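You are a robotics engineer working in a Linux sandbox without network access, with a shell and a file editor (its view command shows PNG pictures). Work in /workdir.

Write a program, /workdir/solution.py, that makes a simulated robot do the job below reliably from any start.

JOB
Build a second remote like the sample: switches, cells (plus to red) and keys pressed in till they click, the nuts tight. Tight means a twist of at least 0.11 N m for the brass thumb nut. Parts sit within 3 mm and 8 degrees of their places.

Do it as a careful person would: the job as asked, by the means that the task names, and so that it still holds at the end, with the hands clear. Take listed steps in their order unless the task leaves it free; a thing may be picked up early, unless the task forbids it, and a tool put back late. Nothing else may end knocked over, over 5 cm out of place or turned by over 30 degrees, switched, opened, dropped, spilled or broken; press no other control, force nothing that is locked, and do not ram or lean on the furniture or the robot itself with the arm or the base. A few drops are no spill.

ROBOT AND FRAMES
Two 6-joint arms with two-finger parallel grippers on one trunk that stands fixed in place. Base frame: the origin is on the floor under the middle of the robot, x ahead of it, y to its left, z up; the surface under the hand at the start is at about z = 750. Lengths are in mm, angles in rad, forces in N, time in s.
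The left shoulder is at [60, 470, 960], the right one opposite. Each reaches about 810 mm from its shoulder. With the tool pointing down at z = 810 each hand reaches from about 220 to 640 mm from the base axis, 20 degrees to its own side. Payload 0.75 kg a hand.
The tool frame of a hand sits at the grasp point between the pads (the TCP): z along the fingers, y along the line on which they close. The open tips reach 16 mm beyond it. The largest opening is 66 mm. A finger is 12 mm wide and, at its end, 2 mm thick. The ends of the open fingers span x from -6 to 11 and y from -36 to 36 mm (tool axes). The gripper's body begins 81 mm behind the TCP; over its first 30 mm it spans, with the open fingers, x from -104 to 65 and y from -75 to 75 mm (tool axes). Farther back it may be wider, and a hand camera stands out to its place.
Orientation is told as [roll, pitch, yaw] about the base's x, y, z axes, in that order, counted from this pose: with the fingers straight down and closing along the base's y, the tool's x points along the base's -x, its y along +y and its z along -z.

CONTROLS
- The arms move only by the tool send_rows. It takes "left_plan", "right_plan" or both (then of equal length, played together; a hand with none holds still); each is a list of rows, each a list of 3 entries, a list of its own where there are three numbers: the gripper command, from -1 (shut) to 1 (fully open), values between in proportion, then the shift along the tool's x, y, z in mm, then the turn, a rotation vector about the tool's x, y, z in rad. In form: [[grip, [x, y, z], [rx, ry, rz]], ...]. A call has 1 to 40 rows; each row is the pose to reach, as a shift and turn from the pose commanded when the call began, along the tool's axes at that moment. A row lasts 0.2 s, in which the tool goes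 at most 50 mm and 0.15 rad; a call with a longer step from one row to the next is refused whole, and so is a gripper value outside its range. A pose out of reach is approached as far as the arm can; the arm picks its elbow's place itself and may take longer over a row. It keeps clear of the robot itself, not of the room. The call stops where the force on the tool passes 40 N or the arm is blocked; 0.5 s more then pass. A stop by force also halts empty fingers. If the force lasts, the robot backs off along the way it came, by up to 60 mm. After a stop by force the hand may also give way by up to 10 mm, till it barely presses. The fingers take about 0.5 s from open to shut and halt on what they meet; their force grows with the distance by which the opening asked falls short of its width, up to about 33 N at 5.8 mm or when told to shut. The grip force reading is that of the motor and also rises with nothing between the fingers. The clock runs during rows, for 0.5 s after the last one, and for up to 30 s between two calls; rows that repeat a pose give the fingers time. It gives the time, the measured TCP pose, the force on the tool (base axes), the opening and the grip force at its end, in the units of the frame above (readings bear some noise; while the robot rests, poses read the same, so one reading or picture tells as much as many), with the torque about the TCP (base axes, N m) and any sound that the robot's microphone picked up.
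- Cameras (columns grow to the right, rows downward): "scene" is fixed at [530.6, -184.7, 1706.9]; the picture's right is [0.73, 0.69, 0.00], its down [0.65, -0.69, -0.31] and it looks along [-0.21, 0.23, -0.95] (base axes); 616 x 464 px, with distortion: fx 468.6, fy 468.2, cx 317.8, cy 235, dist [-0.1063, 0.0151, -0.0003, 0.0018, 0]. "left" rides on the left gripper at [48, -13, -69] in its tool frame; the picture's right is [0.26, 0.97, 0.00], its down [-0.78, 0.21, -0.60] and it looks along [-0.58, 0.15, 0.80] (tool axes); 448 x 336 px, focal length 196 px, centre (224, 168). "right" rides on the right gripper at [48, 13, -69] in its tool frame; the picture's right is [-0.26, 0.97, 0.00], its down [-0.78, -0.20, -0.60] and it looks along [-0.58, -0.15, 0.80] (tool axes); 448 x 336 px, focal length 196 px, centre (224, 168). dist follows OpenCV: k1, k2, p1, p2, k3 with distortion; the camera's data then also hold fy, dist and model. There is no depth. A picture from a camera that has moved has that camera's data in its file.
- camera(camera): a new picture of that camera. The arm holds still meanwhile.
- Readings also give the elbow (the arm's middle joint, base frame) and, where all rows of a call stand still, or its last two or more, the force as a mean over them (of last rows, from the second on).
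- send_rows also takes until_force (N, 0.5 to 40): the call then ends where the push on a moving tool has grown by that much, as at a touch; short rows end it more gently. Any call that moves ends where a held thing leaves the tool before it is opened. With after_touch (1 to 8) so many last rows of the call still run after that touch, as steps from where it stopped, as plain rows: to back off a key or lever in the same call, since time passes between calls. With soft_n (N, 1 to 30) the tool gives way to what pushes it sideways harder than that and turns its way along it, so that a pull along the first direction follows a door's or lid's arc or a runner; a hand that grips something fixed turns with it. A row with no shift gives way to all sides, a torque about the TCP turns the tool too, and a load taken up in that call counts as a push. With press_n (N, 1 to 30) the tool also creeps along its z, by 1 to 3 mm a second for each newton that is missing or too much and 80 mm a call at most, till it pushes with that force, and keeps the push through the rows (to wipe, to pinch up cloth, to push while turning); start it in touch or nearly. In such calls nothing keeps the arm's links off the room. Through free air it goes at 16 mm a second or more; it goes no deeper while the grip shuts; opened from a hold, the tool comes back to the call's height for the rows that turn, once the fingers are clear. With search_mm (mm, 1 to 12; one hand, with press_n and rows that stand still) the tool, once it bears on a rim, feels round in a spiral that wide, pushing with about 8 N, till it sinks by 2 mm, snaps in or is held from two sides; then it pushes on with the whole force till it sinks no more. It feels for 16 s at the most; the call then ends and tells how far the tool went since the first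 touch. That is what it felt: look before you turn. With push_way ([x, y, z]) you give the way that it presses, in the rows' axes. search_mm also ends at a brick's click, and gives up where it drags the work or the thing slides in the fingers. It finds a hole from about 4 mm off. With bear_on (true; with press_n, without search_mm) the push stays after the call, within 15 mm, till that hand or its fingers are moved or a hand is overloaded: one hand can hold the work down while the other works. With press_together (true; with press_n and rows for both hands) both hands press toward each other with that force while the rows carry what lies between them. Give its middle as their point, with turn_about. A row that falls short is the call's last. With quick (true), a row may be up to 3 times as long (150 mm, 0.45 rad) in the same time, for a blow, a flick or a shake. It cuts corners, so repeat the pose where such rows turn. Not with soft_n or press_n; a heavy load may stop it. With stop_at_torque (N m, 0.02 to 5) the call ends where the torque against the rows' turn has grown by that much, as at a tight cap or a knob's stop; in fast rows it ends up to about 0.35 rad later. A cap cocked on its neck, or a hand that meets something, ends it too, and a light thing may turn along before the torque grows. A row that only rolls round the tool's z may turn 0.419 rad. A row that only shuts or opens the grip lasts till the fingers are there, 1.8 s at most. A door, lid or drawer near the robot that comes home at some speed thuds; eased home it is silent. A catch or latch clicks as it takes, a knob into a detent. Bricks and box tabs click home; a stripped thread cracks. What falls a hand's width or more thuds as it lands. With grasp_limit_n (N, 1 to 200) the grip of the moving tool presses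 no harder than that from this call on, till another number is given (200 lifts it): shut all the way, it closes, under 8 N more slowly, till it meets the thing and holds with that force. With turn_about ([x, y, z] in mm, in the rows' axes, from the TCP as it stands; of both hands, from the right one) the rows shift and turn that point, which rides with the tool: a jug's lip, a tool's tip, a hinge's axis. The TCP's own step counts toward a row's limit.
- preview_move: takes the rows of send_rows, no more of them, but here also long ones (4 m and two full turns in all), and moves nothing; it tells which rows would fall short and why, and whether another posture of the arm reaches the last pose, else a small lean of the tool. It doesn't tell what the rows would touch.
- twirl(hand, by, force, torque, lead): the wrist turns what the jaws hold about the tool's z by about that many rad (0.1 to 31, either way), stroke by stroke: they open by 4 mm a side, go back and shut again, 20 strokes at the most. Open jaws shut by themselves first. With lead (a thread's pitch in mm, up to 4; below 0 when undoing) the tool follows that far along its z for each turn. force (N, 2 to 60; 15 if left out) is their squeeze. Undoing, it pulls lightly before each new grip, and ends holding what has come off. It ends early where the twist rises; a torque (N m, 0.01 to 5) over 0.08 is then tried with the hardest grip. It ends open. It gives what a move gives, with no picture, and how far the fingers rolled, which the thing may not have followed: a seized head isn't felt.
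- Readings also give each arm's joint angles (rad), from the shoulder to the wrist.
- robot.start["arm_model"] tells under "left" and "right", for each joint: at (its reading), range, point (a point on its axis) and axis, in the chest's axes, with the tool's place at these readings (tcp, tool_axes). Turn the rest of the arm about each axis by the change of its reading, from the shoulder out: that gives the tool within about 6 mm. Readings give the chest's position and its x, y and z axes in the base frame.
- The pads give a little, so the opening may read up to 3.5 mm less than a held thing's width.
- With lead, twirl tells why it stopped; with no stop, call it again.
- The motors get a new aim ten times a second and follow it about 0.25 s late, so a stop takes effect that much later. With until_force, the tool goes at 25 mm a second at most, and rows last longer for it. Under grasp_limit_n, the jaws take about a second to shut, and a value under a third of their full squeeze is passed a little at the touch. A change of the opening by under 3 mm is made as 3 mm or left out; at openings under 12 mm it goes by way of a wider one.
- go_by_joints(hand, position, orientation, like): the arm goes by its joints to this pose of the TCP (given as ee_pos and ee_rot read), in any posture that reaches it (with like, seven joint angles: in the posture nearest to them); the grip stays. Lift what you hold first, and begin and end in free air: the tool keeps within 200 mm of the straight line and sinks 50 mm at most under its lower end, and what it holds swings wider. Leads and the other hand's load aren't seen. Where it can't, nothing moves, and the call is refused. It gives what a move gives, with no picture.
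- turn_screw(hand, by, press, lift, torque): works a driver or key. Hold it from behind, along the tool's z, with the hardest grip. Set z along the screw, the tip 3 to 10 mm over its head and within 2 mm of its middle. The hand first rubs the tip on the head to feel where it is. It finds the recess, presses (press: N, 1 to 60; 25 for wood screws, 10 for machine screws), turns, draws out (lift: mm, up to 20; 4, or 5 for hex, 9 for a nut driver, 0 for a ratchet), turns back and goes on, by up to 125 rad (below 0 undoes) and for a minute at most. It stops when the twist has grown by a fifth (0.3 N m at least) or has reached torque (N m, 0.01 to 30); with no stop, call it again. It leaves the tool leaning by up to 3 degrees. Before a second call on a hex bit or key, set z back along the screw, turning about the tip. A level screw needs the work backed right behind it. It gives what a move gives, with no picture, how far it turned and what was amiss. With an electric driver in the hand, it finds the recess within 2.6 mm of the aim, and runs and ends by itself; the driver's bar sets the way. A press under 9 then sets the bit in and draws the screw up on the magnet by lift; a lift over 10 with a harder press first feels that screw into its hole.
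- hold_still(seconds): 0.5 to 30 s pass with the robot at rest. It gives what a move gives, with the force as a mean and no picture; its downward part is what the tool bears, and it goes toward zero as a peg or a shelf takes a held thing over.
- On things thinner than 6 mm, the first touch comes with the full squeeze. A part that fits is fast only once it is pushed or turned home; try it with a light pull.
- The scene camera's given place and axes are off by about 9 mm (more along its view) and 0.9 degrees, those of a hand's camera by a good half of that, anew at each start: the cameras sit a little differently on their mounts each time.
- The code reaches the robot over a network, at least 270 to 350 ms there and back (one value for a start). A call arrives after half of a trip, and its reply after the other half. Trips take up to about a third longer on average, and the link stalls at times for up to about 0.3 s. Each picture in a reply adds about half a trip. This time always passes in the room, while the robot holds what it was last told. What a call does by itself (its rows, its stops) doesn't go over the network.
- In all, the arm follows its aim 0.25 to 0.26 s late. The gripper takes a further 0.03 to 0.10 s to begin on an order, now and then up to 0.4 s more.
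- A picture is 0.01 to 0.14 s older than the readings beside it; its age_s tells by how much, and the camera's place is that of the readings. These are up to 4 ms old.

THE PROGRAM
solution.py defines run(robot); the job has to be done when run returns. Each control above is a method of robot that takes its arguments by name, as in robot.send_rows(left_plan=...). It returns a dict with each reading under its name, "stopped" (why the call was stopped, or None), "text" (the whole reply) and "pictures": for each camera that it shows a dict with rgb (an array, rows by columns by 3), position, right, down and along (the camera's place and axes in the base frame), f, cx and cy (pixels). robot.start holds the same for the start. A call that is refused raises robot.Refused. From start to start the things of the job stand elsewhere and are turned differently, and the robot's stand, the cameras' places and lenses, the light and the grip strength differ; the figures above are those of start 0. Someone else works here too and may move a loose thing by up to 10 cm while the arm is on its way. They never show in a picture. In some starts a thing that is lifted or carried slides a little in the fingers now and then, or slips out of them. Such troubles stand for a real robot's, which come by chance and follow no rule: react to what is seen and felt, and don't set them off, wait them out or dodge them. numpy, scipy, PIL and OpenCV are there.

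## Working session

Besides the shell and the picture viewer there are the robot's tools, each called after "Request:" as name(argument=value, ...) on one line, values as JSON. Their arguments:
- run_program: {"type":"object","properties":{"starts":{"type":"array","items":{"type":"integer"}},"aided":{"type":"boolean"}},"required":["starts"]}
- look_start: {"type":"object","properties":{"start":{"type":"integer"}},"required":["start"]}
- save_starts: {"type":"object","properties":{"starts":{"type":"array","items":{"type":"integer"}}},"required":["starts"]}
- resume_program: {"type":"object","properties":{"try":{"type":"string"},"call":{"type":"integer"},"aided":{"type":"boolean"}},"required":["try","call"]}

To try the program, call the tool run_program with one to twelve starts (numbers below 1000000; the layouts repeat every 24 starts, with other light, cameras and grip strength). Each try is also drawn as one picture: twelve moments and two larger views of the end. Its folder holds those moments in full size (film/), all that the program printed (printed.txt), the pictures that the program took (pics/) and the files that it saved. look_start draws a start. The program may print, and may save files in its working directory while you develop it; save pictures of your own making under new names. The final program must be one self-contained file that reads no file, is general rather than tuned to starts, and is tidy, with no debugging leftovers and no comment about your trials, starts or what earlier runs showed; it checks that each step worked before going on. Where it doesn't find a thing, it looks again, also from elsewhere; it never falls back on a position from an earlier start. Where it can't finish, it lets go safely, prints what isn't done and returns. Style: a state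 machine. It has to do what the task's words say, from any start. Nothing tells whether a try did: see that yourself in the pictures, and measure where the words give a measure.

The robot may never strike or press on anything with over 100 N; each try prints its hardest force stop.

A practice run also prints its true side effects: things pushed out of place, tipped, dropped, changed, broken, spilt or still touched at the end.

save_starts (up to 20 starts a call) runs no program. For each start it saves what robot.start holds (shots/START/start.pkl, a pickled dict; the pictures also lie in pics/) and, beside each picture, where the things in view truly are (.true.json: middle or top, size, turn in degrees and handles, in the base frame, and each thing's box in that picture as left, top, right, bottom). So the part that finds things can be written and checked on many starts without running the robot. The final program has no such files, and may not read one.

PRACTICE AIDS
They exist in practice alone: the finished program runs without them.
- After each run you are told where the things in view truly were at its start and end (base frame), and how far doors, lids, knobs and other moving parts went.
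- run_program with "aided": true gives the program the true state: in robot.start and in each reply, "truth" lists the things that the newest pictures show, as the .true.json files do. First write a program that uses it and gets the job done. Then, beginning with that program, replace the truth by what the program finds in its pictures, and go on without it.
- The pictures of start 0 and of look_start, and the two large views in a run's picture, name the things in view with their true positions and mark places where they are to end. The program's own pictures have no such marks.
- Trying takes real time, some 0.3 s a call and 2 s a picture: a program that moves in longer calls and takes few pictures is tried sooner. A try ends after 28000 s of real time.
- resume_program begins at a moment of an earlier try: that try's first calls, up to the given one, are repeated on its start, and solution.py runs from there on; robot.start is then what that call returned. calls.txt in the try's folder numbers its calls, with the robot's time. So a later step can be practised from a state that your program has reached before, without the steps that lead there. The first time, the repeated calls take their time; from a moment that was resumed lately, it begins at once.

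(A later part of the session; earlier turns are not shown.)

```bash
cd /workdir; cat src/60_hand.py src/75_bench.py
```

```text
# ---------------------------------------------------------------------------- room to move

HAND_BODY = np.vstack([box(np.linspace(-104, 65, 9), np.linspace(-75, 75, 8), [-81]), box((36, 60), (-20, 0, 20), [-62]),
                       box((-25, 0, 28), (-55, -30, 30, 55), [-48])])
FINGER_POINTS = np.array([(-1.2 - .35 * back + share * (12 + .53 * back), side * (.1 * back + outer * (2.2 + .31 * back)),
                           16 - back) for side in (-1, 1) for back in (0, 4, 9, 15, 22, 30, 40, 52)
                          for share in (0, .33, .67, 1) for outer in (0, 1)])
FINGER_SPREAD = np.repeat([-Y / 2, Y / 2], len(FINGER_POINTS) // 2, 0)
CLUTTER = 35.                                   # the height allowed for whatever lies well off the board
# The robot keeps these balls of the hand (middle, radius) off its stand and off the arm's foot.
HAND_BALLS = np.array([(-99, 0, -114, 41), (2, 41, -84, 55), (2, -41, -84, 55), (64, 0, -79, 24), (2, 36, -44, 51),
                       (2, -36, -44, 51), (2, 36, 2, 33), (2, -36, 2, 33), (0, 0, -165, 60)], float)
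STAND_EDGE, STAND_TOP, FOOT_RADIUS = 166., 830., 84.


class Relief:
    """The height of the table and of all that stands on it, in cells of 1 mm."""
    CORNER = np.array([-330, -640])

    def __init__(self, pieces):
        cells = np.moveaxis(np.indices(-2 * self.CORNER), 0, -1) + self.CORNER
        self.height = terrain(cells).astype(np.float32)
        self.height[(cells[..., 0] > BOARD[0] + 55) | (np.abs(cells[..., 1]) > BOARD[1] + 55)] = CLUTTER
        self.height[cells[..., 0] < -BOARD[0] - 55] = TABLE
        for corners in sorted(pieces, key=lambda corners: corners[:, 2].max()):
            hull = cv2.convexHull(np.int32(8 * (corners[:, :2] - self.CORNER))[:, ::-1].copy())
            cv2.fillConvexPoly(self.height, hull, float(corners[:, 2].max()), shift=3)
        self.widened = {}

    def under(self, points):
        return points[..., 2] - self.gaps(points, 0)

    def gaps(self, points, margin):
        """How high the points are over everything within a margin of them."""
        if margin not in self.widened:
            disc = cv2.getStructuringElement(cv2.MORPH_ELLIPSE, (2 * margin + 1, 2 * margin + 1))
            self.widened[margin] = cv2.dilate(self.height, disc)
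        cells = np.clip(np.rint(points[..., :2]).astype(int) - self.CORNER, 0, -2 * self.CORNER - 1)
        return points[..., 2] - self.widened[margin][cells[..., 0], cells[..., 1]]

    def room(self, tools, opening, margin=1):
        """By how much the hand could sink from these poses before it is too near to something."""
        fingers = FINGER_POINTS + np.multiply.outer(opening, FINGER_SPREAD)
        return np.minimum(self.gaps(carry(tools, fingers), margin).min(-1) - 1,
                          self.gaps(carry(tools, HAND_BODY), 11 + margin).min(-1) - 7)


# ---------------------------------------------------------------------------- a hand with its camera

def tool_axes(yaw, lean):
    """Pointing down, with the camera's side raised by the lean and the whole turned by the yaw."""
    return spin(np.multiply.outer(yaw, Z)) @ spin(np.multiply.outer(lean, Y)) @ POINT_DOWN


class Hand(Arm):
    """An arm that knows from its camera's pictures where it is on the board."""
    LEVEL_VIEW = .64                            # the lean at which the camera looks straight down
    PARKED = np.array([0, -.1, 1.55, 0, 1.7, 0])

    def leeway(self, tools):
        """How much nearer the hand may come to the robot's stand and to its own arm's foot."""
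        x, y, z = np.moveaxis(carry(self.calibration.board @ tools, HAND_BALLS[:, :3]), -1, 0)
        stand = np.hypot(np.maximum(x - STAND_EDGE, 0), np.maximum(z - STAND_TOP, 0))
        foot = np.hypot(x - shoulder(self.side)[0], y - shoulder(self.side)[1]) - FOOT_RADIUS
        return (np.minimum(stand, foot) - HAND_BALLS[:, 3]).min(-1)

    def strain(self, tools):
        """A cost for coming near the joints' limits or the robot; infinite if out of reach."""
        joints = self.calibration.rough_joints(tools)
        spare = np.minimum(np.minimum(joints - JOINT_LOW, JOINT_HIGH - joints).min(-1), self.leeway(tools) / 60)
        return np.where(spare > 0, np.maximum(.8 - 4 * spare, 0) + .02 * np.abs(joints[..., 5]), np.inf)

    def reaches(self, tools):
        return np.isfinite(self.strain(tools))

    def upright(self, place, roll):
        """The tool pose that points straight down at a place, with the wrist at this angle."""
        joints = self.calibration.joints(frame(place, tool_axes(-.8 * self.side, 0)))
        return self.calibration.tool(np.r_[joints[:5], self.side * roll])

    def elbow_bend(self, places):
        """The elbow's angle with the tool pointing straight down at these places."""
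        return self.calibration.rough_joints(frame(places, POINT_DOWN))[..., 2] + self.calibration.state[6]

    def travel(self, goal, relief, grip=None, headroom=18.):
        """Goes to a pose by turning the joints evenly, rising over what is in the way."""
        start = self.tool
        tools = np.array([self.calibration.tool(joints)
                          for joints in np.linspace(self.joints, self.calibration.joints(goal), 40)])
        room = relief.room(tools, max(self.grip, grip or 0), 10)
        if len(self.load):
            room = np.minimum(room, relief.gaps(carry(tools, self.load), 10).min(-1))
        level = (tools[:, 2, 3] + headroom - room)[room < headroom].max(initial=-np.inf)
        tools[:, 2, 3] = np.maximum(tools[:, 2, 3], level)
        tools[1:-1, :3, 3] += np.outer(np.maximum(10 - self.leeway(tools[1:-1]), 0), [1.3, 0, .7])
        steps = np.array([step_between(*pair) for pair in zip(tools, tools[1:])])
        progress = np.cumsum(np.maximum(np.linalg.norm(steps[:, :3], axis=1) / 40,
                                        np.linalg.norm(steps[:, 3:], axis=1) / .12))
        path = [self.calibration.joints(tool) for tool in tools[1:][np.diff(np.ceil(progress), append=1e9) > 0]]
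        if level > start[2, 3] + 2:
            rise = self.line(start, tools[0], 25)
            path = rise + rise[-1:] + path
        if level > goal[2, 3] + 2:
            path += path[-1:] + self.line(tools[-1], goal, 20)
        self.follow(path, grip)

    def snap(self):
        reply = self.robot.camera(camera=self.name)
        self.heard += str(reply.get("heard", ""))
        return reply["pictures"][self.name], self.joints, self.grip if not len(self.load) else self.opening

    def blinkered(self, picture, pose, opening):
        """A view in which what the fingers hide is marked."""
        view = View(picture, self.mount)
        for piece, side in itertools.product(FINGER, (-1, 1)):
            view.cover(on_finger(piece, side, opening))
        view.pose = pose
        return view

    def place(self, shot, case=None, firsts=(np.zeros(6),)):
        """Turns a picture into a view with a true pose, and learns from it about the arm and the case."""
        picture, joints, opening = shot
        tool, doubt = self.calibration.expect(joints)
        view = self.blinkered(picture, tool @ self.mount, opening)
        free = view.free.copy()
        if len(self.load):
            view.cover(carry(tool, self.load), 6)
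        balance(view)
        step, covariance, agreeing = max((place_camera(view, self.mount, tool, doubt, case, first) for first in firsts),
                                         key=lambda fit: sum(fit[2]))
        view.board_marks, view.case_marks = agreeing
        if case and label_share([view], level_stepped(case.pose, step[6:]), 200) < .25:
            case.lost = True
            return self.place(shot)
        if sum(agreeing) >= 40:
            self.calibration.learn(step[:6], covariance[:6, :6])
        if view.case_marks >= 25:
            case.pose, case.doubt = level_stepped(case.pose, step[6:]), covariance[6:, 6:]
            case.unsettle(.6)
        view.pose, view.free = self.calibration.tool(joints) @ self.mount, free
        balance(view)
        return view

    def look(self, case=None):
        return self.place(self.snap(), case)

    def camera_at(self, places, axes):
        """The tool poses that put the camera at these places."""
        return frame(places - axes @ self.mount[:3, 3], axes)

    def effort(self, tools):
        """A measure of how far the joints have to turn to these poses; infinite if out of reach."""
        turns = np.abs(self.calibration.rough_joints(tools) - self.joints) * [2, 2, 2, 1, 1, .6]
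        return np.where(self.reaches(tools), turns.max(-1), np.inf)

    def sees(self, tools, points):
        """For each tool pose, which of the points the camera shows clear of the open fingers."""
        view = self.blinkered(self.robot.start["pictures"][self.name], np.eye(4), WIDEST)
        view.free = cv2.erode(view.free, np.ones((25, 25)), borderValue=0)
        return view.shows(view.project(carry(inverse(tools @ self.mount), points)))

    def vantage(self, place, relief, taken=(), distance=125., axis=np.zeros(3)):
        """A pose that shows a place from near by, from another side than the views taken and along an axis."""
        axes = tool_axes(*box(np.arange(-3, 3.1, .25), (-.75, -.5, -.25, 0, .25), [0]).T[:2])
        ways = axes @ self.mount[:3, :3] @ unit(np.array([0, -.42, 1]))
        tools = self.camera_at(place - distance * ways, axes)
        tools = shifted(tools, np.maximum(12 - relief.room(tools, WIDEST, 10), 0)[:, None] * -ways / -ways[:, 2:])
        apart = [np.linalg.norm(ways - unit(place - view.position), axis=1) for view in taken]
        cost = (.4 * self.effort(tools) - 3 * np.min([np.full(len(ways), .7)] + apart, 0)
                + np.linalg.norm((tools @ self.mount)[:, :3, 3] - place, axis=1) / 50
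                + 4 * np.maximum(ways[:, 2] + .75, 0) - 5 * np.minimum(np.abs(ways @ axis), .7))
        if not np.isfinite(cost.min()):
            raise Setback(f"the {self.name} hand cannot get a view of the place")
        return tools[cost.argmin()]

    def calibrate(self, board, relief):
        """Finds the camera's place on the hand and the hand's place over its own end of the board."""
        self.calibration = Calibration(self.side, board, [15, 25, 3, .025])
        shots = []
        for along, opening in ((345, 66), (290, 50), (220, 36), (160, 66), (110, 24)):
            leans = np.tile(self.LEVEL_VIEW - np.arange(4) * .1, 2)
            yaws = np.repeat([0, np.pi], 4) - .21 * self.side
            tools = self.camera_at(np.c_[-50 * np.cos(yaws), np.full(8, along * self.side), np.full(8, 205)],
                                   tool_axes(yaws, leans))
            effort = self.effort(tools) - 20 * leans
            if np.isfinite(effort.min()):
                self.travel(tools[effort.argmin()], relief, opening, 40)
                shots.append(self.snap())
        self.mount = fit_mount(self.mount, [(View(picture, self.mount), opening) for picture, _, opening in shots])
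        firsts = np.pad(box(np.arange(-50, 51, 20), np.arange(-50, 51, 20), [0]), ((0, 0), (0, 3)))
        views = [self.place(shots[0], None, firsts)] + [self.place(shot) for shot in shots[1:]]
        if np.median([view.board_marks for view in views]) < 80:
            raise Setback(f"the {self.name} camera does not show the board's grid")

    def park(self, relief):
        """Draws back to its own side, out of the other arm's way."""
        self.travel(self.calibration.tool(self.PARKED), relief, headroom=40)


def survey_plan(hands, spots, wanted, height, chance):
    """For each hand, tool poses from which every spot is seen that many times."""
    low, high = spots.min(0) - 20, spots.max(0) + 20
    places = np.c_[chance.uniform(low[:2], high[:2], (2500, 2)), np.full(2500, height)]
    axes = tool_axes(chance.uniform(-np.pi, np.pi, 2500), chance.uniform(-.1, .6, 2500))
    options = [(hand, tools[hand.reaches(tools)]) for hand in hands for tools in [hand.camera_at(places, axes)]]
    owners = np.concatenate([[hand.name] * len(tools) for hand, tools in options])
    tools = np.concatenate([tools for _, tools in options])
    cameras = np.concatenate([(tools @ hand.mount)[:, :3, 3] for hand, tools in options])
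    seen = np.concatenate([hand.sees(tools, spots) for hand, tools in options])
    seen &= np.linalg.norm(cameras[:, None] - spots, axis=-1) < 1.28 * height
    need, chosen = np.full(len(spots), float(wanted)), []
    while (gain := seen @ np.maximum(need, 0) ** 2).max() > .012 * len(spots):
        chosen.append(gain.argmax())
        need -= seen[chosen[-1]]
        seen[np.linalg.norm(cameras - cameras[chosen[-1]], axis=1) < 30] = False
    return {hand: tools[chosen][owners[chosen] == hand.name] for hand in hands}


# ---------------------------------------------------------------------------- what stands on the bench

def place_at(x, y, z, turn=0.):
    return frame([x, y, z], spin(turn * Z))


SWITCH_SEATS = [place_at(x, y, CASE_FLOOR + 8) for y in SOCKET_Y for x in SOCKET_X]
CELL_SEATS = [place_at(HOLDER_X, y + .9, CASE_FLOOR + 7.6, -np.pi / 2) for y in HOLDER_Y]
PLATE_SEAT = place_at(PLATE_X, 0, POST_TOP + 2.5, np.pi / 2)
KEY_SEATS = [place_at(PLATE_X, y, POST_TOP + 9) for y in SOCKET_Y]
NUT_SEATS = [place_at(PLATE_X, y, POST_TOP + 12.9) for y in POST_Y]
CASE_PIECES = ([box((-55, 55), (-92, 92), [CASE_FLOOR])] + CASE_WALLS
               + [box((x - 16, x + 16), (y - 7, y + 7), [SOCKET_RIM]) for x in SOCKET_X for y in SOCKET_Y]
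               + [corners * [1.8, 1, 1] - [.8 * HOLDER_X, 0, 0] for corners, _ in CASE_LABELS]
               + [drum(radius, 0, top) + [PLATE_X, y, 0] for y in POST_Y for radius, top in ((6.5, POST_TOP), (4, STUD_TOP))])
SAMPLE_PIECES = [box((-57, 57), (-94, 94), [26]), box((-14, 46), (-90, 90), [50])]
# What a part lies on or between at first, in its own frame.
RESTS = {PLATE: [box((x - 5, x + 5), (-35, 35), [-2.5]) for x in (-33, 33)],
         CELL: [box((-16, 16), (y - 2, y + 2), [-3.1]) for y in (-9.2, 9.2)]}
BENCH_SPOTS = box(np.linspace(-135, 140, 12), np.linspace(-445, 420, 36), [0])


class Part:
    def __init__(self, shape, colour, pose):
        self.shape, self.colour, self.pose = shape, colour, pose
        self.layer = LAYERS[colour]
        self.seat = None                        # its pose in the case, once it is fitted
        self.setbacks = self.misses = 0
        self.polarity = 0.                      # for a cell: how clearly its plus end is known to lie toward +x

    @property
    def place(self):
        return self.pose[:3, 3]

    @property
    def corners(self):
        return carry(self.pose, self.shape.corners)

    def orient(self, views, pose):
        """Takes a cell's new pose, the right way round; its ends can be told apart only off the case."""
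        pose = levelled(pose, self.pose[:3, 0])
        evidence = self.polarity + plus_evidence(views, pose) * (pose[2, 3] < CASE_FLOOR)
        self.pose, self.polarity = levelled(pose, np.copysign(1, evidence) * pose[:3, 0]), min(abs(evidence), 1.5)

    def likeness(self, views):
        return mean_likeness(self.shape, self.layer, views, self.pose[None])[0]


def remoteness(points):
    """A handicap for what lies well off the board, among things that are no part of the job."""
    return np.clip((np.abs(points[..., :2] - [10, 0]) - BOARD - 30).max(-1) / 50, 0, .45)


class Mosaic:
    """The bench from straight above, pieced together from views; it keeps track of what is accounted for."""
    CELL, LOW, HIGH = 2., np.array([-150, -560]), np.array([220, 560])

    def __init__(self, views, ground):
        cells = np.moveaxis(np.mgrid[self.LOW[0]:self.HIGH[0]:self.CELL, self.LOW[1]:self.HIGH[1]:self.CELL], 0, -1)
        self.points = np.dstack([cells, blurred(np.float32(ground(np.dstack([cells, cells[..., 0]]))), 4) + 6])
        at_end = np.abs(np.abs(cells[..., 1]) - BOARD[1]) < 14
        stack = []
        for view in views:
            pixels = view.project(self.points)
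            seen = view.shows(pixels) & (np.linalg.norm(self.points - view.position, axis=-1) < 290)
            seen = cv2.erode(np.uint8(seen), np.ones((5, 5))) > 0
            across, along = np.abs(np.gradient(blurred(view.sample(view.layer("shade"), pixels), .5)))
            edges = np.minimum(np.where(at_end, across * (np.abs(cells[..., 0]) < BOARD[0] - 10), along), .16) * seen
            spots = cv2.dilate(np.clip(np.maximum(view.layer("rivet"), view.layer("button")), 0, 1), np.ones((11, 11)))
            detail = blurred(np.float32(edges), 2.6) / .07 + view.sample(spots, pixels)
            stack.append(np.where(seen[..., None], np.dstack([view.sample(view.rgb / view.white, pixels), detail]), 99))
        stack = np.sort(np.float32(stack), 0)
        count = (stack[..., :1] < 99).sum(0, keepdims=True)
        middle = sum(np.take_along_axis(stack, index // 2, 0)[0] for index in (np.maximum(count - 1, 0), count)) / 2
        self.seen = count[0, ..., 0] > 0
        self.colours, self.detail = middle[..., :3], middle[..., 3]
        self.open = np.uint8(self.seen)

    def close(self, corners, margin):
        """Takes the ground under a convex piece for accounted for."""
        hull = cv2.convexHull(np.int32((corners[:, :2] - self.LOW) / self.CELL + .5)[:, ::-1].copy())
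        cv2.fillConvexPoly(self.open, hull, 0)
        cv2.polylines(self.open, [hull], True, 0, int(2 * margin / self.CELL + 1))

    def mask(self, colour):
        return np.float32(is_colour(self.colours, colour) & (self.open > 0))

    def oblong(self, half):
        """The pose of the best pale green oblong of this size, or None."""
        pattern = oblong_pattern(np.array(half), self.CELL)
        size = int(np.hypot(*pattern.shape)) | 1
        evidence = self.mask("pale green") + .6 * sum(self.mask(colour) for colour in KEY_COLOURS[:3] + ("orange",))
        best = .3 * pattern[pattern > 0].sum(), None
        for turn in range(0, 180, 2):
            warp = cv2.getRotationMatrix2D((np.array(pattern.shape[::-1]) - 1) / 2, turn, 1)
            warp[:, 2] += (size - np.array(pattern.shape[::-1])) / 2
            turned = cv2.warpAffine(pattern, warp, (size, size))
            _, score, _, (column, row) = cv2.minMaxLoc(cv2.filter2D(evidence, -1, turned, borderType=cv2.BORDER_CONSTANT))
            if score > best[0]:
                best = score, place_at(*self.points[row, column, :2], 0, np.radians(turn))
        return best[1]

    def blob(self, colour):
        """The middle of the best patch of this colour, or None."""
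        evidence = self.mask(colour)
        if colour == "black":
            evidence *= np.minimum(self.detail + terrain(self.points) / -TABLE * .5, 1.5) / 1.2
        _, height, _, (column, row) = cv2.minMaxLoc(blurred(evidence, 3) * self.open * (1 - remoteness(self.points)))
        return self.points[row, column] if height > .3 else None


def fit_case(views, pose):
    """Fits a case to the views, either way round; None if its labels do not show."""
    fits = []
    for turn in (0, np.pi):
        fitted = pose @ place_at(0, 0, 0, turn)
        for margin in (6, 4, 2, 2):
            rows = np.vstack([case_marks(view, fitted, fitted[:3, 3], margin) for view in views])[:, 6:]
            step, _ = robust_solve(rows[:, :3], rows[:, 3], rows[:, 4], np.diag([25, 25, .01]), np.zeros(3), (3, 2, 1))
            fitted = level_stepped(fitted, step)
        fits.append(fitted)
    return next((Case(pose) for pose in fits if label_share(views, pose) > .6), None)


def key_order(views, case):
    """The colours of the keys on a case, and how well they show."""
    tops = [carry(case.pose @ seat, box(np.arange(-18, 19, 4), (-3, 0, 3), [6])) for seat in KEY_SEATS]
    shares = [{colour: colour_share(views_of(views, top.mean(0), 10) or views, top, colour) for colour in KEY_COLOURS}
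              for top in tops]
    return max(((order, np.mean([share[colour] for share, colour in zip(shares, order)]))
                for order in itertools.permutations(KEY_COLOURS)), key=lambda fit: fit[1])


class Bench:
    """What is known of the case, the sample and the parts."""

    def __init__(self):
        self.case = self.sample = self.order = None
        self.parts, self.clutter = [], []

    def pieces(self):
        """The pieces of the case and of what is fitted to it."""
        fitted = [part for part in self.parts if part.seat is not None]
        for part in fitted:
            part.pose = self.case.pose @ part.seat
        return [carry(self.case.pose, piece) for piece in CASE_PIECES if self.case] + [part.corners for part in fitted]

    def relief(self, without=None):
        if not (self.case and self.sample):
            return Relief([box((-150, 150), (-460, 460), [62])])
        return Relief(self.pieces() + self.clutter + [carry(self.sample.pose, piece) for piece in SAMPLE_PIECES]
                      + [part.corners for part in self.parts if part.seat is None and part is not without])

    def match(self, shape, colour, views, place, span):
        """The part of this kind that best fits the views near a place, and its likeness."""
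        on_case = (np.abs(carry(inverse(self.case.pose), [place])[0, :2]) < CASE_BASE.max(0)[:2] + 5).all()
        ground = Relief(self.pieces()).under if on_case else terrain
        pose, score = match(shape, LAYERS[colour], views, place, span, ground)
        return Part(shape, colour, pose), score

    def find_cases(self, views):
        """Finds the case and the sample anew, unless the views agree with where they were."""
        known = [case for case in (self.case, self.sample)
                 if case and not case.lost and not label_share(views, case.pose) < .55]
        mosaic = Mosaic(views, terrain)
        for case in known:
            mosaic.close(carry(case.pose, CASE_BASE), 2)
        for _ in range(4):
            if len(known) == 2 or (pose := mosaic.oblong(CASE_BASE.max(0)[:2])) is None:
                break
            mosaic.close(carry(pose, CASE_BASE), 2)
            if found := fit_case(views, pose):
                order, share = key_order(views, found)
                if self.case in known or (self.sample not in known and share > .4):
                    self.sample, self.order = found, self.order or order
                else:
                    self.case = found
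                known.append(found)
        if self.case not in known or self.sample not in known:
            raise Setback("the case and the sample are not both in sight")

    def take_stock(self, views, kinds, at_work):
        """Finds the case, the sample and the loose parts of these kinds (shape, colour) that the views show."""
        self.find_cases(views)
        mosaic = Mosaic(views, Relief(self.pieces()).under)
        mosaic.close(carry(self.sample.pose, CASE_BASE), 12)
        for part in list(self.parts):
            near = views_of(views, part.place, 15)
            if part.seat is None and part is not at_work and len(near) > 1 and part.likeness(near) < .3:
                self.parts.remove(part)
            else:
                mosaic.close(part.corners, 4)
        loose = [(part.shape, part.colour) for part in self.parts if part.seat is None]
        missing = Counter(kinds) - Counter(loose)
        for colour in sorted({colour for _, colour in missing}, key=lambda colour: (colour == "black", colour)):
            finds = sorted(self.candidates(views, mosaic, colour, {shape for shape, of in kinds if of == colour}),
                           key=lambda find: -find[1])
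            for part, score in finds:
                if missing[part.shape, colour] > 0 and score > .45:
                    missing[part.shape, colour] -= 1
                    if part.shape is CELL:
                        part.pose = levelled(part.pose, part.pose[:3, 0])
                    self.parts.append(part)
                    self.clutter += [carry(laid_flat(part.shape, part.pose), rest) for rest in RESTS.get(part.shape, [])]

    def candidates(self, views, mosaic, colour, shapes):
        if colour == "pale green":
            opened = mosaic.open.copy()
            mosaic.close(carry(self.case.pose, CASE_BASE), 2)
            pose, mosaic.open = mosaic.oblong(PLATE.corners.max(0)[:2]), opened
            if pose is not None and (near := views_of(views, pose[:3, 3], 60)):
                yield self.match(PLATE, colour, near, pose[:3, 3], 3)
            return
        for _ in range(14):
            if (place := mosaic.blob(colour)) is None:
                return
            mosaic.close(place + drum(5, 0, 0), 3)
            if near := views_of(views, place, 15):
                part, score = max((self.match(shape, colour, near, place, min(shape.radius / 2, 12)) for shape in shapes),
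                                  key=lambda find: find[1])
                score -= remoteness(part.place)
                known = min((np.linalg.norm(part.place - other.place) for other in self.parts), default=99) < 8
                if score > .45 and not known:
                    mosaic.close(part.corners, 5)
                    yield part, score
```

```bash
cd /workdir; sed -n 1,290p src/80_job.py
```

```text
# ---------------------------------------------------------------------------- the job

class Fit:
    """How parts of one shape go into the case; the heights count from their seats."""

    def __init__(self, entry, inside, release=0.):
        self.entry = entry                      # where the part first meets the case
        self.inside = inside                    # below which it has surely found its way in
        self.release = release                  # how far the fingers take it without force


FITS = {SWITCH: Fit(5.9, 3.2), CELL: Fit(13., 4.8, 3.), PLATE: Fit(16., 3.), KEY: Fit(4.8, 2.4), NUT: Fit(11., 7.5, 4.)}
# A cell's way into its holder: the shift toward the raised end, the height and the tilt.
CELL_PATH = [(3, 15.5, 0), (3, 10, .22), (-2, 10, .22), (-2, 10, .22), (-1.5, 2.7, 0)]
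KINDS = ([(SWITCH, "black")] * 8 + [(CELL, "orange")] * 2 + [(PLATE, "pale green")]
         + [(KEY, colour) for colour in KEY_COLOURS] + [(NUT, "brass")] * 2)
PITCH = .8                                      # of the studs' thread
STROKE = 2.8                                    # how far the wrist turns to either side
TIGHT = .14                                     # the twist to be felt on a nut after the turn has ended, in N m


class Job:
    """A state machine: each state is a method that returns the next state, or None at the end."""
    MOST_SETBACKS, MOST_STEPS = 40, 1500

    def __init__(self, robot):
        self.robot, self.bench = robot, Bench()
        self.chance = np.random.default_rng(0)
        self.hands, self.hand = [Hand(robot, name) for name in ("left", "right")], None
        self.scene = robot.start["pictures"]["scene"]
        self.todo = None                        # the seats yet to be filled, in order: (shape, colour, seat)
        self.spots = BENCH_SPOTS                # what the next survey has to show
        self.part = self.plan = self.seat = None
        self.held = self.origin = None          # the part's pose in the hand, and the one that it was taken from
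        self.strokes = 0                        # begun on the nut that is on its stud
        self.home = self.stand = None           # the case's pose as it was found, and for the work on the nuts
        self.views = []
        self.failed, self.setbacks = None, 0

    def run(self):
        state, steps = self.set_up, 0
        while state:
            state, steps = self.step(self.give_up if steps == self.MOST_STEPS else state), steps + 1

    def step(self, state):
        try:
            return state()
        except (Setback, self.robot.Refused) as trouble:
            print(f"Setback in {state.__name__}: {trouble}")
            self.failed, self.setbacks = state.__name__, self.setbacks + 1
            if state in (self.give_up, self.finish):
                return self.report
            return self.recover if self.setbacks < self.MOST_SETBACKS else self.give_up

    # ------------------------------------------------------------------------ shared steps

    def use(self, hand):
        """Makes this the hand at work, with the other one out of its way."""
        if self.hand not in (None, hand):
            self.hand.park(self.bench.relief())
        self.hand = hand
        return hand

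    def look(self):
        view = self.hand.look(self.bench.case)
        if self.bench.case.lost:
            raise Setback("the case is not where it was")
        return view

    def look_at_part(self):
        """Adds a view of the part from another side."""
        part, relief = self.part, self.bench.relief()
        tool = self.hand.vantage(part.place, relief, self.views, max(125, 2 * part.shape.radius),
                                 part.pose[:3, 0] * (part.shape is CELL))
        self.hand.travel(tool, relief, WIDEST)
        self.views.append(self.look())

    def open_seats(self):
        return [seat for shape, colour, seat in self.todo if (shape, colour) == (self.part.shape, self.part.colour)]

    def make_plan(self):
        seats = self.bench.case.pose @ np.array(self.open_seats())
        self.plan = plan_move(self.part.shape, self.part.pose, shifted(seats, FITS[self.part.shape].release * Z),
                              self.hands, self.bench.relief(self.part))

    def survey_round(self, place):
        self.spots = BENCH_SPOTS[np.linalg.norm(BENCH_SPOTS[:, :2] - place[:2], axis=1) < 125]
        return self.survey

    def hold(self, held):
        """Notes how the part lies in the fingers; None if they are empty."""
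        self.held, self.hand.load = held, np.zeros((0, 3))
        if held is not None:
            self.hand.load = carry(held, np.vstack([self.part.shape.corners, self.part.shape.points]))

    def has_slipped(self):
        return self.held is not None and self.hand.opening < self.plan.width - 4

    def regard(self, doubt):
        """Looks how the part lies in the fingers now."""
        part, view = self.part, self.look()
        if self.has_slipped():
            raise Setback(f"the {part.shape.name} has slipped out")
        self.hold(fit_held(part.shape, part.layer, view, self.hand.tool, self.held, doubt))
        part.pose = self.hand.tool @ self.held

    def close_fingers(self, tool, up, width):
        """Comes down round a thing and grips it."""
        hand = self.hand
        hand.move(shifted(tool, 7 * up), 7)
        hand.settle(shifted(tool, 7 * up), (.8, .8, 2), 2)
        hand.move(tool, 3)
        hand.settle(tool, (1., 1., 1.), 2)
        if hand.miss(tool).max() > 2.5:
            raise Setback("the fingers do not get down round the part")
        opening = hand.grip
        hand.set_grip(0, 3)
        if not width - 4 < hand.opening < width + 2:
            hand.set_grip(opening, 2)
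            raise Setback("the fingers missed the part")

    def let_go(self, play, rise=24):
        """Opens the fingers and takes them straight up."""
        hand = self.hand
        hand.relax()
        hand.set_grip(min(self.plan.width + play, WIDEST), 2)
        self.hold(None)
        hand.move(shifted(hand.tool, rise * Z), 5)

    def over_seat(self, height):
        """The tool pose that holds the part this high over its seat; after each miss it aims a little elsewhere."""
        count = self.part.misses % 10
        aside = .5 * np.sqrt(count) * np.array([np.cos(2.4 * count), np.sin(2.4 * count),
                                                .7 * np.sin(4.1 * count) / self.part.shape.radius])
        return shifted(level_stepped(self.bench.case.pose @ self.seat, aside) @ inverse(self.held), height * Z)

    def height(self):
        """How high the part in the fingers is over its seat."""
        return (self.hand.tool @ self.held)[2, 3] - self.seat[2, 3]

    def press_till_click(self, forces):
        hand = self.hand
        for force in forces:
            if "snap" not in hand.heard and hand.force[2] < 31:
                hand.press(force)
        self.bench.case.unsettle(2)

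    def bear_on_nut(self, force):
        """Presses on the nut in the fingers, and holds the case in its place by it."""
        aside = self.stand @ self.seat - self.hand.tool @ self.held
        self.hand.press(force, np.clip(aside[:2, 3], -3, 3))

    def follow_nut(self):
        """Notes where the fingers have taken the nut, and the case with it."""
        case = self.bench.case
        self.part.pose = self.hand.tool @ self.held
        case.pose = shifted(case.pose, (self.part.pose - case.pose @ self.seat)[:3, 3] * [1, 1, 0])
        case.unsettle(2)

    def elbow_bends(self, cases):
        """For each hand, pose of the case and nut yet to be turned: the elbow's angle over that nut."""
        places = carry(cases, [seat[:3, 3] + 30 * Z for shape, _, seat in self.todo if shape is NUT])
        return np.array([hand.elbow_bend(places) for hand in self.hands])

    def drag_case(self, goal):
        """Takes the case by its plate and draws it over the board to a pose."""
        case, relief = self.bench.case, self.bench.relief()
        plate = next(part for part in self.bench.parts if part.shape is PLATE).seat
        hand, grip = plan_drag(case.pose @ plate, goal @ plate, self.hands, relief)
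        self.use(hand).travel(shifted(case.pose @ plate @ grip, 25 * Z), relief, WIDEST)
        self.look()
        self.close_fingers(case.pose @ plate @ grip, Z, GRIPS[PLATE].widths[0])
        hand.move(goal @ plate @ grip, 3)
        hand.relax()
        case.pose = goal
        case.unsettle(3)
        hand.set_grip(WIDEST, 2)
        hand.move(shifted(hand.tool, 30 * Z), 5)
        self.look()

    # ------------------------------------------------------------------------ the states: finding things

    def set_up(self):
        """Finds the board, and where each hand and its camera truly are."""
        if self.failed:
            for hand in self.hands:
                hand.follow(np.linspace(hand.joints, hand.PARKED, 25))
            self.hand, self.scene = None, self.robot.camera(camera="scene")["pictures"]["scene"]
        board = locate_board(self.scene)
        for hand in self.hands:
            self.use(hand).calibrate(board, self.bench.relief())
        return self.survey

    def survey(self):
        """Takes pictures of the spots in question and finds the things in them."""
        spots, self.spots, views = self.spots, BENCH_SPOTS, []
        relief, worker = self.bench.relief(), self.hand
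        plans = survey_plan(self.hands, spots, 3, 185, self.chance)
        for hand in sorted(self.hands, key=lambda hand: hand is not worker):
            tools = list(plans[hand])
            while tools:
                tool = tools.pop(hand.effort(np.array(tools)).argmin())
                self.use(hand).travel(tool, relief, None if len(hand.load) else WIDEST)
                views.append(hand.look())
        at_work = self.part if self.held is not None or self.strokes else None
        self.bench.take_stock(views, [(shape, colour) for shape, colour, _ in self.todo] if self.todo else KINDS, at_work)
        if self.todo is None:
            kinds = KINDS[:11] + [(KEY, colour) for colour in self.bench.order] + KINDS[15:]
            seats = SWITCH_SEATS + CELL_SEATS + [PLATE_SEAT] + KEY_SEATS + NUT_SEATS
            self.todo = [(*kind, seat) for kind, seat in zip(kinds, seats)]
        if self.todo and self.todo[0][0] is not NUT:
            self.home = self.bench.case.first_pose
        if not at_work:
            return self.choose
        if self.strokes:
            return self.grip_nut
        self.use(self.plan.hand)
        return self.set_aside if self.plan.seat is None else self.bring

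    def choose(self):
        """Picks the next part: switches, cells, the plate, keys, nuts."""
        case = self.bench.case.pose
        if not self.todo:
            return self.check_case
        if self.todo[0][0] is NUT:
            self.stand = case
            if self.elbow_bends(case).max(0).min() < .58:
                return self.draw_case_near
        kinds = [(shape, colour) for shape, colour, _ in self.todo if shape is self.todo[0][0]]
        loose = [part for part in self.bench.parts if part.seat is None and (part.shape, part.colour) in kinds]
        for self.part in sorted(loose, key=lambda part: (part.setbacks, np.linalg.norm(part.place - case[:3, 3]))):
            self.make_plan()
            if self.plan:
                self.use(self.plan.hand)
                return self.inspect
        self.part = None
        raise Setback(f"no {kinds[0][0].name} is in sight that a hand can take and fit")

    def inspect(self):
        """Looks at the part from near by, to find just how it lies."""
        part, self.views = self.part, []
        self.look_at_part()
        for _ in range(3):
            self.look_at_part()
            found, score = self.bench.match(part.shape, part.colour, self.views, part.place, 6.)
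            if score > .55:
                if part.shape is CELL:
                    part.orient(self.views, found.pose)
                else:
                    part.pose = found.pose
                self.make_plan()
                return self.take if self.plan else self.choose
        self.bench.parts.remove(part)
        raise Setback(f"the {part.colour} {part.shape.name} is not where it was")

    # ------------------------------------------------------------------------ the states: moving a part

    def take(self):
        part, plan = self.part, self.plan
        hand, opening = self.use(plan.hand), min(plan.width + plan.play, WIDEST)
        tool = part.pose @ plan.grip
        up = unit(Z - tool[2, 1] * tool[:3, 1])
        hand.travel(shifted(tool, 20 * up), self.bench.relief(), opening)
        view = self.look()
        part.pose = polish(part.shape, part.layer, self.views + [view, view], part.pose, spread(.7, .02))
        if colour_share([view], carry(part.pose, part.shape.corners * .4), part.colour) < .4:
            raise Setback(f"the {part.shape.name} is no longer under the fingers")
        self.close_fingers(part.pose @ plan.grip, up, plan.width)
        self.origin = part.pose
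        self.hold(squeezed(inverse(hand.tool) @ part.pose, inverse(plan.grip)))
        hand.move(shifted(hand.tool, 22 * up), 6)
        if plan.seat is None:
            return self.put_down
        if part.shape is CELL and part.polarity < .9:
            return self.set_aside
        seat = self.open_seats()[plan.seat]
        self.seat = seat @ nearest_like(part.shape, inverse(self.bench.case.pose @ seat) @ plan.goal)
        if part.shape is PLATE:                 # its edges show best here, over the white board
            self.regard(.7)
        return self.bring

    def set_aside(self):
        """Picks a free spot for the part in the fingers, or else the one that it came from."""
        opening = min(self.plan.width + self.plan.play, WIDEST)
        goal = plan_rest(self.part.shape, self.held, self.hand, opening, self.bench.relief(self.part))
        self.plan.goal, self.plan.seat = self.origin if goal is None else goal, None
        return self.put_down
```

```bash
cd /workdir; sed -n 290,540p src/80_job.py; cat src/90_run.py exp/drive.py
```

```text
    def put_down(self):
        """Puts the part down, to take it anew."""
        part, plan, hand = self.part, self.plan, self.hand
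        hand.travel(shifted(plan.goal @ inverse(self.held), 15 * Z), self.bench.relief(part))
        self.regard(.7)
        goal = plan.goal @ inverse(self.held)
        hand.move(shifted(goal, 4 * Z), 6)
        hand.lower(shifted(goal, -.3 * Z))
        part.pose = laid_flat(part.shape, hand.tool @ self.held)
        self.let_go(plan.play)
        return self.inspect

    def bring(self):
        """Brings the part over its seat, high enough to be clear of the case wherever that stands."""
        part, hand = self.part, self.hand
        if part.shape is NUT:                   # with the camera toward the case
            seats = self.seat @ GRIPS[NUT].likes
            tools = self.bench.case.pose @ seats @ inverse(self.held)
            outward = unit(tools[:, :3, 3] - self.bench.case.pose[:3, 3])
            self.seat = seats[(hand.strain(tools) - (tools[:, :3, 0] * outward).sum(1)).argmin()]
        bottom = carry(self.seat, part.shape.corners)[:, 2].min()
        hand.travel(self.over_seat(STUD_TOP + 9 - bottom), self.bench.relief(part))
        self.regard(.25 if part.shape is PLATE else .7)
        return self.aim

    # ------------------------------------------------------------------------ the states: fitting a part

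    def aim(self):
        """Holds the part just over its seat, by what the camera shows of both."""
        part, hand, fit = self.part, self.hand, FITS[self.part.shape]
        seated = self.over_seat(fit.release)
        room = self.bench.relief(part).room(seated, self.plan.width + 2, 0)
        if not hand.reaches(seated) or room < -2 or -seated[2, 2] < STEEPEST_FIT - .05:
            raise Setback(f"the {part.shape.name} has slid too far in the fingers")
        hand.move(self.over_seat(fit.entry + 3.5), 6)
        self.regard(.25 if part.shape is PLATE else .5)
        hand.settle(self.over_seat(fit.entry + 2.5), (.45, .45, 1.5), 5)
        return self.tilt_in if part.shape is CELL else self.insert

    def tilt_in(self):
        """Sets one end of the cell in first, slides it up to its wall and lowers the other end."""
        hand, seat = self.hand, self.bench.case.pose @ self.seat
        paths = np.array([[stepped(seat, np.r_[shift * along + height * Z, tilt * np.cross(along, Z)])
                           for shift, height, tilt in CELL_PATH] for along in (seat[:3, 0], -seat[:3, 0])])
        paths = paths @ inverse(self.held)
        hand.heard = ""
        hand.lower(*min(paths, key=lambda tools: (hand.strain(tools) + 4 * tools[:, 2, 2]).mean()), pace=1.3)
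        self.bench.case.unsettle(2)
        if self.height() > FITS[CELL].inside:
            raise Setback("the cell does not go in")
        return self.release

    def insert(self):
        """Lowers the part, and lifts it again if it stands on the rim."""
        part, hand, fit = self.part, self.hand, FITS[self.part.shape]
        hand.heard = ""
        hand.lower(self.over_seat(fit.entry - 4.3))
        if self.height() < fit.entry - 2.2 and "snap" not in hand.heard:
            hand.lower(shifted(hand.tool, (fit.release - self.height() - .5) * Z))
        self.bench.case.unsettle(1.5)
        if "snap" in hand.heard or self.height() < fit.inside:
            return self.press if part.shape in (SWITCH, KEY) else self.release
        part.misses += 1
        hand.relax()
        hand.move(shifted(hand.tool, (fit.entry + 4 - self.height()) * Z), 3)
        if part.misses % 7 == 0:
            raise Setback(f"the {part.shape.name} does not go in")
        return self.aim

    def press(self):
        """Presses the part home in the fingers."""
        self.press_till_click((8, 13, 18, 22))
        return self.release

    def release(self):
        part, hand = self.part, self.hand
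        part.pose = hand.tool @ self.held
        self.let_go(TIGHT_PLAY)
        if part.shape is NUT:
            self.strokes = 1
            return self.grip_nut
        return self.check_plate if part.shape is PLATE else self.record if "snap" in hand.heard else self.poke

    def poke(self):
        """Presses the part home with the finger tips; one that stays too high is taken anew."""
        hand, part = self.hand, self.part
        self.look()
        seat = self.bench.case.pose @ self.seat
        top = seat[2, 3] + (6 if part.shape is KEY else part.shape.corners[:, 2].max())
        turns, leans = box((-np.pi / 2, np.pi / 2), np.arange(-.4, .41, .1), [0]).T[:2]
        axes = tool_axes(np.arctan2(seat[1, 0], seat[0, 0]) + turns, leans)
        tools = frame(np.r_[seat[:2, 3], top] - axes @ TIP, axes)
        tool = tools[(.3 * hand.effort(tools) + hand.strain(tools) + 3 * np.abs(leans)).argmin()]
        hand.travel(shifted(tool, 14 * Z), self.bench.relief(), 13)
        self.look()
        hand.move(shifted(tool, 6 * Z), 4)
        hand.settle(shifted(tool, 6 * Z), (.7, .7, 2), 2)
        hand.lower(tool)
        self.press_till_click((8, 14, 20, 25, 29))
        is_home = "snap" in hand.heard or hand.miss(tool)[2] < 1.2 and hand.force[2] > 15
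        hand.relax()
        hand.move(shifted(hand.tool, 24 * Z), 5)
        if not is_home:
            raise Setback(f"the {part.shape.name} does not click in")
        return self.record

    def check_plate(self):
        """Looks how the plate lies on its posts, since the keys have to follow its slots."""
        part, self.views = self.part, []
        part.pose = frame(np.r_[part.place[:2], self.seat[2, 3]], laid_flat(PLATE, part.pose)[:3, :3])
        for _ in range(2):
            self.look_at_part()
        part.pose = polish(PLATE, part.layer, self.views, part.pose, level_doubt(.8, .01))
        if part.likeness(self.views) < .25:
            raise Setback("the plate does not lie on its posts")
        seat = inverse(self.bench.case.pose) @ part.pose
        self.todo = [(shape, colour, seat @ inverse(self.seat) @ goal if shape is KEY else goal)
                     for shape, colour, goal in self.todo]
        self.seat = seat
        return self.record

    def turn_nut(self):
        """Turns the nut by one stroke of the wrist, in small steps once it is near the plate."""
        hand = self.hand
        free = (self.height() - 1.2) * 2 * np.pi / PITCH
        self.bear_on_nut(6)
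        twists = [0]
        while (left := STROKE + hand.side * hand.joints[5]) > .05:
            turn = min(left, np.clip(free, .08, 1.2))
            hand.roll(turn, .145)
            free -= turn
            twists.append(hand.twist)
            if max(twists[-1] - .04, np.mean(twists[-2:])) > .11:
                return self.tighten
        return self.swing_back

    def tighten(self):
        """Bears down on the nut, so that the case holds against the twist, and feels whether it is tight."""
        self.bear_on_nut(10)
        twists = []
        for _ in range(3):
            self.hand.roll(.025, .145)
            twists.append(self.hand.twist)
        if np.mean(twists[1:]) < TIGHT:
            return self.turn_nut
        self.follow_nut()
        self.bench.case.swing(self.part.place, -.05)
        self.let_go(TIGHT_PLAY)
        return self.record

    def swing_back(self):
        """Lets go of the nut and turns the wrist back over it."""
        self.follow_nut()
        self.let_go(TIGHT_PLAY, 8)
        self.hand.roll(self.hand.side * self.hand.joints[5] - STROKE, .4)
        self.strokes += 1
        return self.grip_nut if self.strokes < 20 else self.give_up

    def grip_nut(self):
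        """Takes the nut on its stud with the tool along the stud and the wrist turned back."""
        part, place = self.part, (self.bench.case.pose @ self.seat)[:3, 3]
        hand = self.use(max(self.hands, key=lambda hand: hand.elbow_bend(place + 30 * Z)))
        if hand.elbow_bend(place + 30 * Z) < .5:
            return self.draw_case_near
        above = hand.upright(place + 32 * Z, STROKE)
        if (np.abs(step_between(hand.tool, above)) > [6, 6, 15, .2, .2, .2]).any():
            hand.travel(above, self.bench.relief(), self.plan.width + TIGHT_PLAY)
        view = self.look()
        guess = frame(np.r_[(self.bench.case.pose @ self.seat)[:2, 3], part.place[2]])
        part.pose = polish(NUT, part.layer, [view], guess, spread([.4, .4, 2], .003), (4, 3, 2))
        self.close_fingers(hand.upright(part.place + 18 * Z, STROKE), Z, self.plan.width)
        self.hold(inverse(hand.tool) @ part.pose)
        return self.turn_nut

    def draw_case_near(self):
        """Draws the case to where a hand can point straight down at each stud."""
        shifts = box(np.arange(-48, 49, 4), np.arange(-60, 61, 4), [0])
        cases = shifted(self.bench.case.pose, shifts)
        lack = np.maximum(.68 - self.elbow_bends(cases).max(0).min(-1), 0)
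        self.stand = cases[(1000 * lack + np.linalg.norm(shifts, axis=1)).argmin()]
        self.drag_case(self.stand)
        return self.grip_nut if self.strokes else self.choose

    def check_case(self):
        """Looks at the finished remote, and draws it back to its place if it is off that."""
        case = self.bench.case
        self.hand.travel(self.hand.vantage(case.pose[:3, 3], self.bench.relief(), distance=170), self.bench.relief(), WIDEST)
        self.look()
        off = step_between(case.pose, self.home)
        if np.linalg.norm(off[:2]) > 25 or abs(off[5]) > .25:
            self.drag_case(self.home)
        return self.finish

    def record(self):
        """Notes that the part is in its seat."""
        self.part.seat, self.strokes = self.seat, 0
        self.todo = [(shape, colour, seat) for shape, colour, seat in self.todo
                     if shape is not self.part.shape or np.linalg.norm(seat[:3, 3] - self.seat[:3, 3]) > 8]
        return self.choose

    # ------------------------------------------------------------------------ the states: trouble and the end

    def recover(self):
        """Takes the hand up after a setback, and picks the way to go on."""
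        hand, part = self.hand, self.part
        if self.failed == "set_up" or self.todo is None:
            return self.set_up if self.failed == "set_up" else self.survey
        if part:
            part.setbacks += 1
        slipped = self.has_slipped()
        if self.failed in ("insert", "press") and self.held is not None and not slipped:
            if self.height() < FITS[part.shape].inside:
                return self.release
        if hand.grip == 0 and (slipped or self.strokes or self.held is None):
            hand.relax()
            hand.set_grip(min(hand.opening + TIGHT_PLAY, WIDEST), 2)
            self.hold(None)
        if hand.tool[2, 3] < 80:
            hand.relax()
            hand.move(shifted(hand.tool, 22 * Z), 5)
        if self.bench.case.lost or not part or self.failed == "survey":
            return self.survey
        if self.strokes:
            return self.grip_nut
        if slipped:
            self.bench.parts.remove(part)
            return self.survey_round(hand.tool[:3, 3])
        if self.held is not None:
            return self.set_aside
        return self.inspect if self.failed in ("poke", "check_plate") else self.survey_round(part.place)

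    def give_up(self):
        """Puts down what the hand holds."""
        if self.held is not None:
            if not self.strokes and not self.has_slipped():
                self.set_aside()()
            else:
                self.let_go(TIGHT_PLAY)
        return self.finish

    def finish(self):
        if self.hand and self.hand.calibration:
            self.hand.park(self.bench.relief())
        return self.report

    def report(self):
        left = Counter(f"{colour} {shape.name}" for shape, colour, *_ in (KINDS if self.todo is None else self.todo))
        print("Not fitted: " + ", ".join(f"{count} x {name}" for name, count in left.items()) if left
              else "The remote is built.")


def run(robot):
    Job(robot).run()
import pickle, traceback, time, io, copy
np.set_printoptions(precision=2, suppress=True, linewidth=200)
class Spy:
    """Logs every call."""
    def __init__(s, robot):
        s._r = robot; s.start = robot.start; s.Refused = robot.Refused; s.log = [('start', {}, robot.start)]; s.n = 0
    def __getattr__(s, name):
        f = getattr(s._r, name)
        def g(**kw):
            r = f(**kw); s.n += 1; q = dict(r)
            if q.get('pictures'): q['pictures'] = {k: dict(p, rgb=cv2.imencode('.png', p['rgb'], [cv2.IMWRITE_PNG_COMPRESSION, 1])[1]) for k, p in q['pictures'].items()}
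            s.log.append((name, kw, q)); return r
        return g
    def note(s, tag, data): s.log.append(('note', tag, data))
CONST = {'SWITCH': SWITCH, 'KEY': KEY, 'NUT': NUT, 'CELL': CELL, 'PLATE': PLATE}
def freeze(job):
    class P(pickle.Pickler):
        def persistent_id(s, o):
            if isinstance(o, Spy): return 'robot'
            if isinstance(o, Shape): return o.name.upper()
            if isinstance(o, type) and o.__name__ in globals() and o.__module__ == Job.__module__: return 'class ' + o.__name__
    views, job.views = job.views, []
    f = io.BytesIO(); P(f).dump(job); job.views = views; return f.getvalue()
def thaw(data, robot, names=None):
    names = names or globals()
    class U(pickle.Unpickler):
        def persistent_load(s, k): return robot if k == 'robot' else names[k.split()[-1]]
    return U(io.BytesIO(data)).load()
def watch(robot):
    place = Hand.place
    def logged(h, shot, case=None, *a):
        before = h.calibration.tool(shot[1]); cb = case and case.pose
        v = place(h, shot, case, *a); job = robot.job; p = job.part
        idx = max(i for i, e in enumerate(robot.log) if e[0] == 'camera' and h.name in e[2]['pictures'] and np.allclose(e[2]['pictures'][h.name]['position'], shot[0]['position']))
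        robot.note('look', dict(tag=robot.state, hand=h.name, idx=idx, opening=shot[2], pose=v.pose, mount=h.mount, case=case and case.pose, cb=cb, marks=(v.board_marks, v.case_marks), step=step_between(before, h.calibration.tool(shot[1])), part=p and (p.shape.name, p.layer, p.pose), held=job.held, n=robot.n))
        return v
    Hand.place = logged
_print = print
def run(robot):
    spy = Spy(robot); watch(spy)
    def say(*a, **k):
        if str(a[0]).startswith('Setback'): spy.note('setback', a[0][11:]); a = (f'[{spy.n}]', a[0][11:150])
        _print(*a, **k)
    globals()['print'] = say
    try:
        if RESUME:
            name, call = RESUME
            if callable(name): name = name(robot)
            st = [c for c in pickle.load(open(f'/workdir/runs/{name}/states.pkl', 'rb')) if c[0] <= call][-1]
            assert st[0] == call, st[:2]
            job = thaw(st[2], spy); state = getattr(job, st[1]); spy.n = call
        else:
            job = Job(spy); state = job.set_up
        spy.job = job; states = []
        state = globals().get('patch', lambda j, s: s)(job, state)
        while state:
            spy.state = state.__name__
            states.append((spy.n, state.__name__, freeze(job))); spy.note('state', (spy.n, state.__name__))
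            if STOP(job, state.__name__, len(states)): break
            state = job.step(state)
    except Exception: print(traceback.format_exc()[-1200:])
    finally:
        pickle.dump(spy.log, open('log.pkl', 'wb')); pickle.dump(states, open('states.pkl', 'wb'))
RESUME = None
def STOP(job, state, n): return job.setbacks > 5
```

```bash
cd /workdir; cat tmp/ed.py; cat tmp/h17.py; cat tmp/dry.py; ls runs | tail -30; df -h /workdir | tail -1
```

```text
def sub(f,*pairs):
    f='/workdir/src/'+f;s=open(f).read()
    for a,b in pairs:
        assert s.count(a)==1,(f,a,s.count(a));s=s.replace(a,b)
    open(f,'w').write(s)
def between(f,a,b,new):
    f='/workdir/src/'+f;s=open(f).read();assert s.count(a)==1,(a,s.count(a));i=s.index(a);j=s.index(b,i) if b else len(s)
    open(f,'w').write(s[:i]+new+s[j:])
from dv import *
ims=[];lab=[]
run=sys.argv[1];L=load(run);S=states(run)
for i,(n,st,data) in enumerate(S[:-1]):
    if st=='check_plate':
        j=thaw(S[i+1][2]);V=looks(L,lambda d:n<d['n']<=S[i+1][0])
        print(j.seat[:3,3],spin_of(j.seat[:3,:3]))
        for v in V:
            for P,col in ((j.bench.case.pose@j.seat,(255,0,255)),(j.bench.case.pose@PLATE_SEAT,(0,0,255))):
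                im=big(v,3,.8);draw_shape(im,v,PLATE,P,3,col);ims.append(crop(im,v.project(P[:3,3]),3,700,600));lab.append('')
mosaic(ims,2,'tmp/a.png',labels=lab)
from dv import *
import json
def setup(s):
    T=json.load(open(sorted(glob.glob(f'/workdir/shots/{s}/pics/*scene*.true.json'))[0]))['things'];start=pickle.load(open(f'/workdir/shots/{s}/start.pkl','rb'))
    class R: pass
    r=R();r.start=start;O=np.array([t['centre'] for t in T if 'plate' in t['name']][0])+[-60,220,-11]
    hands=[Hand(r,n) for n in('left','right')]
    for h in hands: h.calibration=Calibration(h.side,np.r_[O,0],[1]*4)
    b=Bench();b.case=Case(place_at(10,0,0));b.sample=Case(place_at(10,330,0))
    for t in T:
        sh=next((v for k,v in(('plate',PLATE),('switch',SWITCH),('cell',CELL),('nut',NUT),('rocker',KEY)) if k in t['name']),None)
        if sh is None: continue
        col={'clear':'pale green','key':'black'}.get(t['name'].split()[0],t['name'].split()[0])
        a=np.radians(t['yaw']);tilt=np.radians(t['tilt'])
        ax=spin(a*Z) if sh in(CELL,) else spin(np.pi/2*Z) if sh is PLATE else spin((a+np.pi/2)*Z)@spin(tilt*X)
        p=Part(sh,col,frame(np.array(t['centre'])-O,ax))
        if sh is not PLATE: p.pose=dropped(sh,p.pose)
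        b.parts.append(p);b.clutter+=[carry(p.pose,x) for x in RESTS.get(sh,[])]
    return hands,b
if __name__=='__main__':
  only=[SHAPES[a] for a in sys.argv[1].split(',')]
  for s in map(int,sys.argv[2:]) if sys.argv[2:] else range(24):
    hands,b=setup(s);o=[]
    for sh,seats in((SWITCH,SWITCH_SEATS),(CELL,CELL_SEATS),(PLATE,[PLATE_SEAT]),(KEY,KEY_SEATS),(NUT,NUT_SEATS)):
        seats=list(seats);parts=sorted([p for p in b.parts if p.shape is sh],key=lambda p:np.linalg.norm(p.place))
        for p in parts:
            mine=[seats[KEY_COLOURS.index(p.colour)]] if sh is KEY else seats;w=sh.name[0].upper()+':';k=0
            for _ in range(5 if sh in only else 0):
                pl=plan_move(sh,p.pose,shifted(b.case.pose@np.array(mine),FITS[sh].release*Z),hands,b.relief(p))
                if not pl: w+='NONE';break
                w+=pl.hand.name[0]+(f'{carry(pl.grip,[TIP])[0,0]:.0f}/{np.arccos(-pl.grip[2,2]):.2f}' if sh is PLATE else '');k=pl.seat
                if k is not None: break
                p.pose=laid_flat(sh,pl.goal)
            p.seat=mine[k or 0] if sh is KEY else seats.pop(k or 0)
            if sh in only:o.append(w)
    print(s,' '.join(o),flush=True)
013_start24
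014_start24
015_start48
015_start49
015_start51
015_start68
016_start24
016_start27
016_start48
016_start49
016_start51
016_start68
017_start68
018_start68
019_start68
020_start68
021_start0
021_start10
021_start13
021_start2
021_start5
021_start8
022_start0
022_start1
022_start12
022_start2
022_start3
022_start4
022_start5
022_start7
/dev/vda        252G  5.2G   76G   7% /
```

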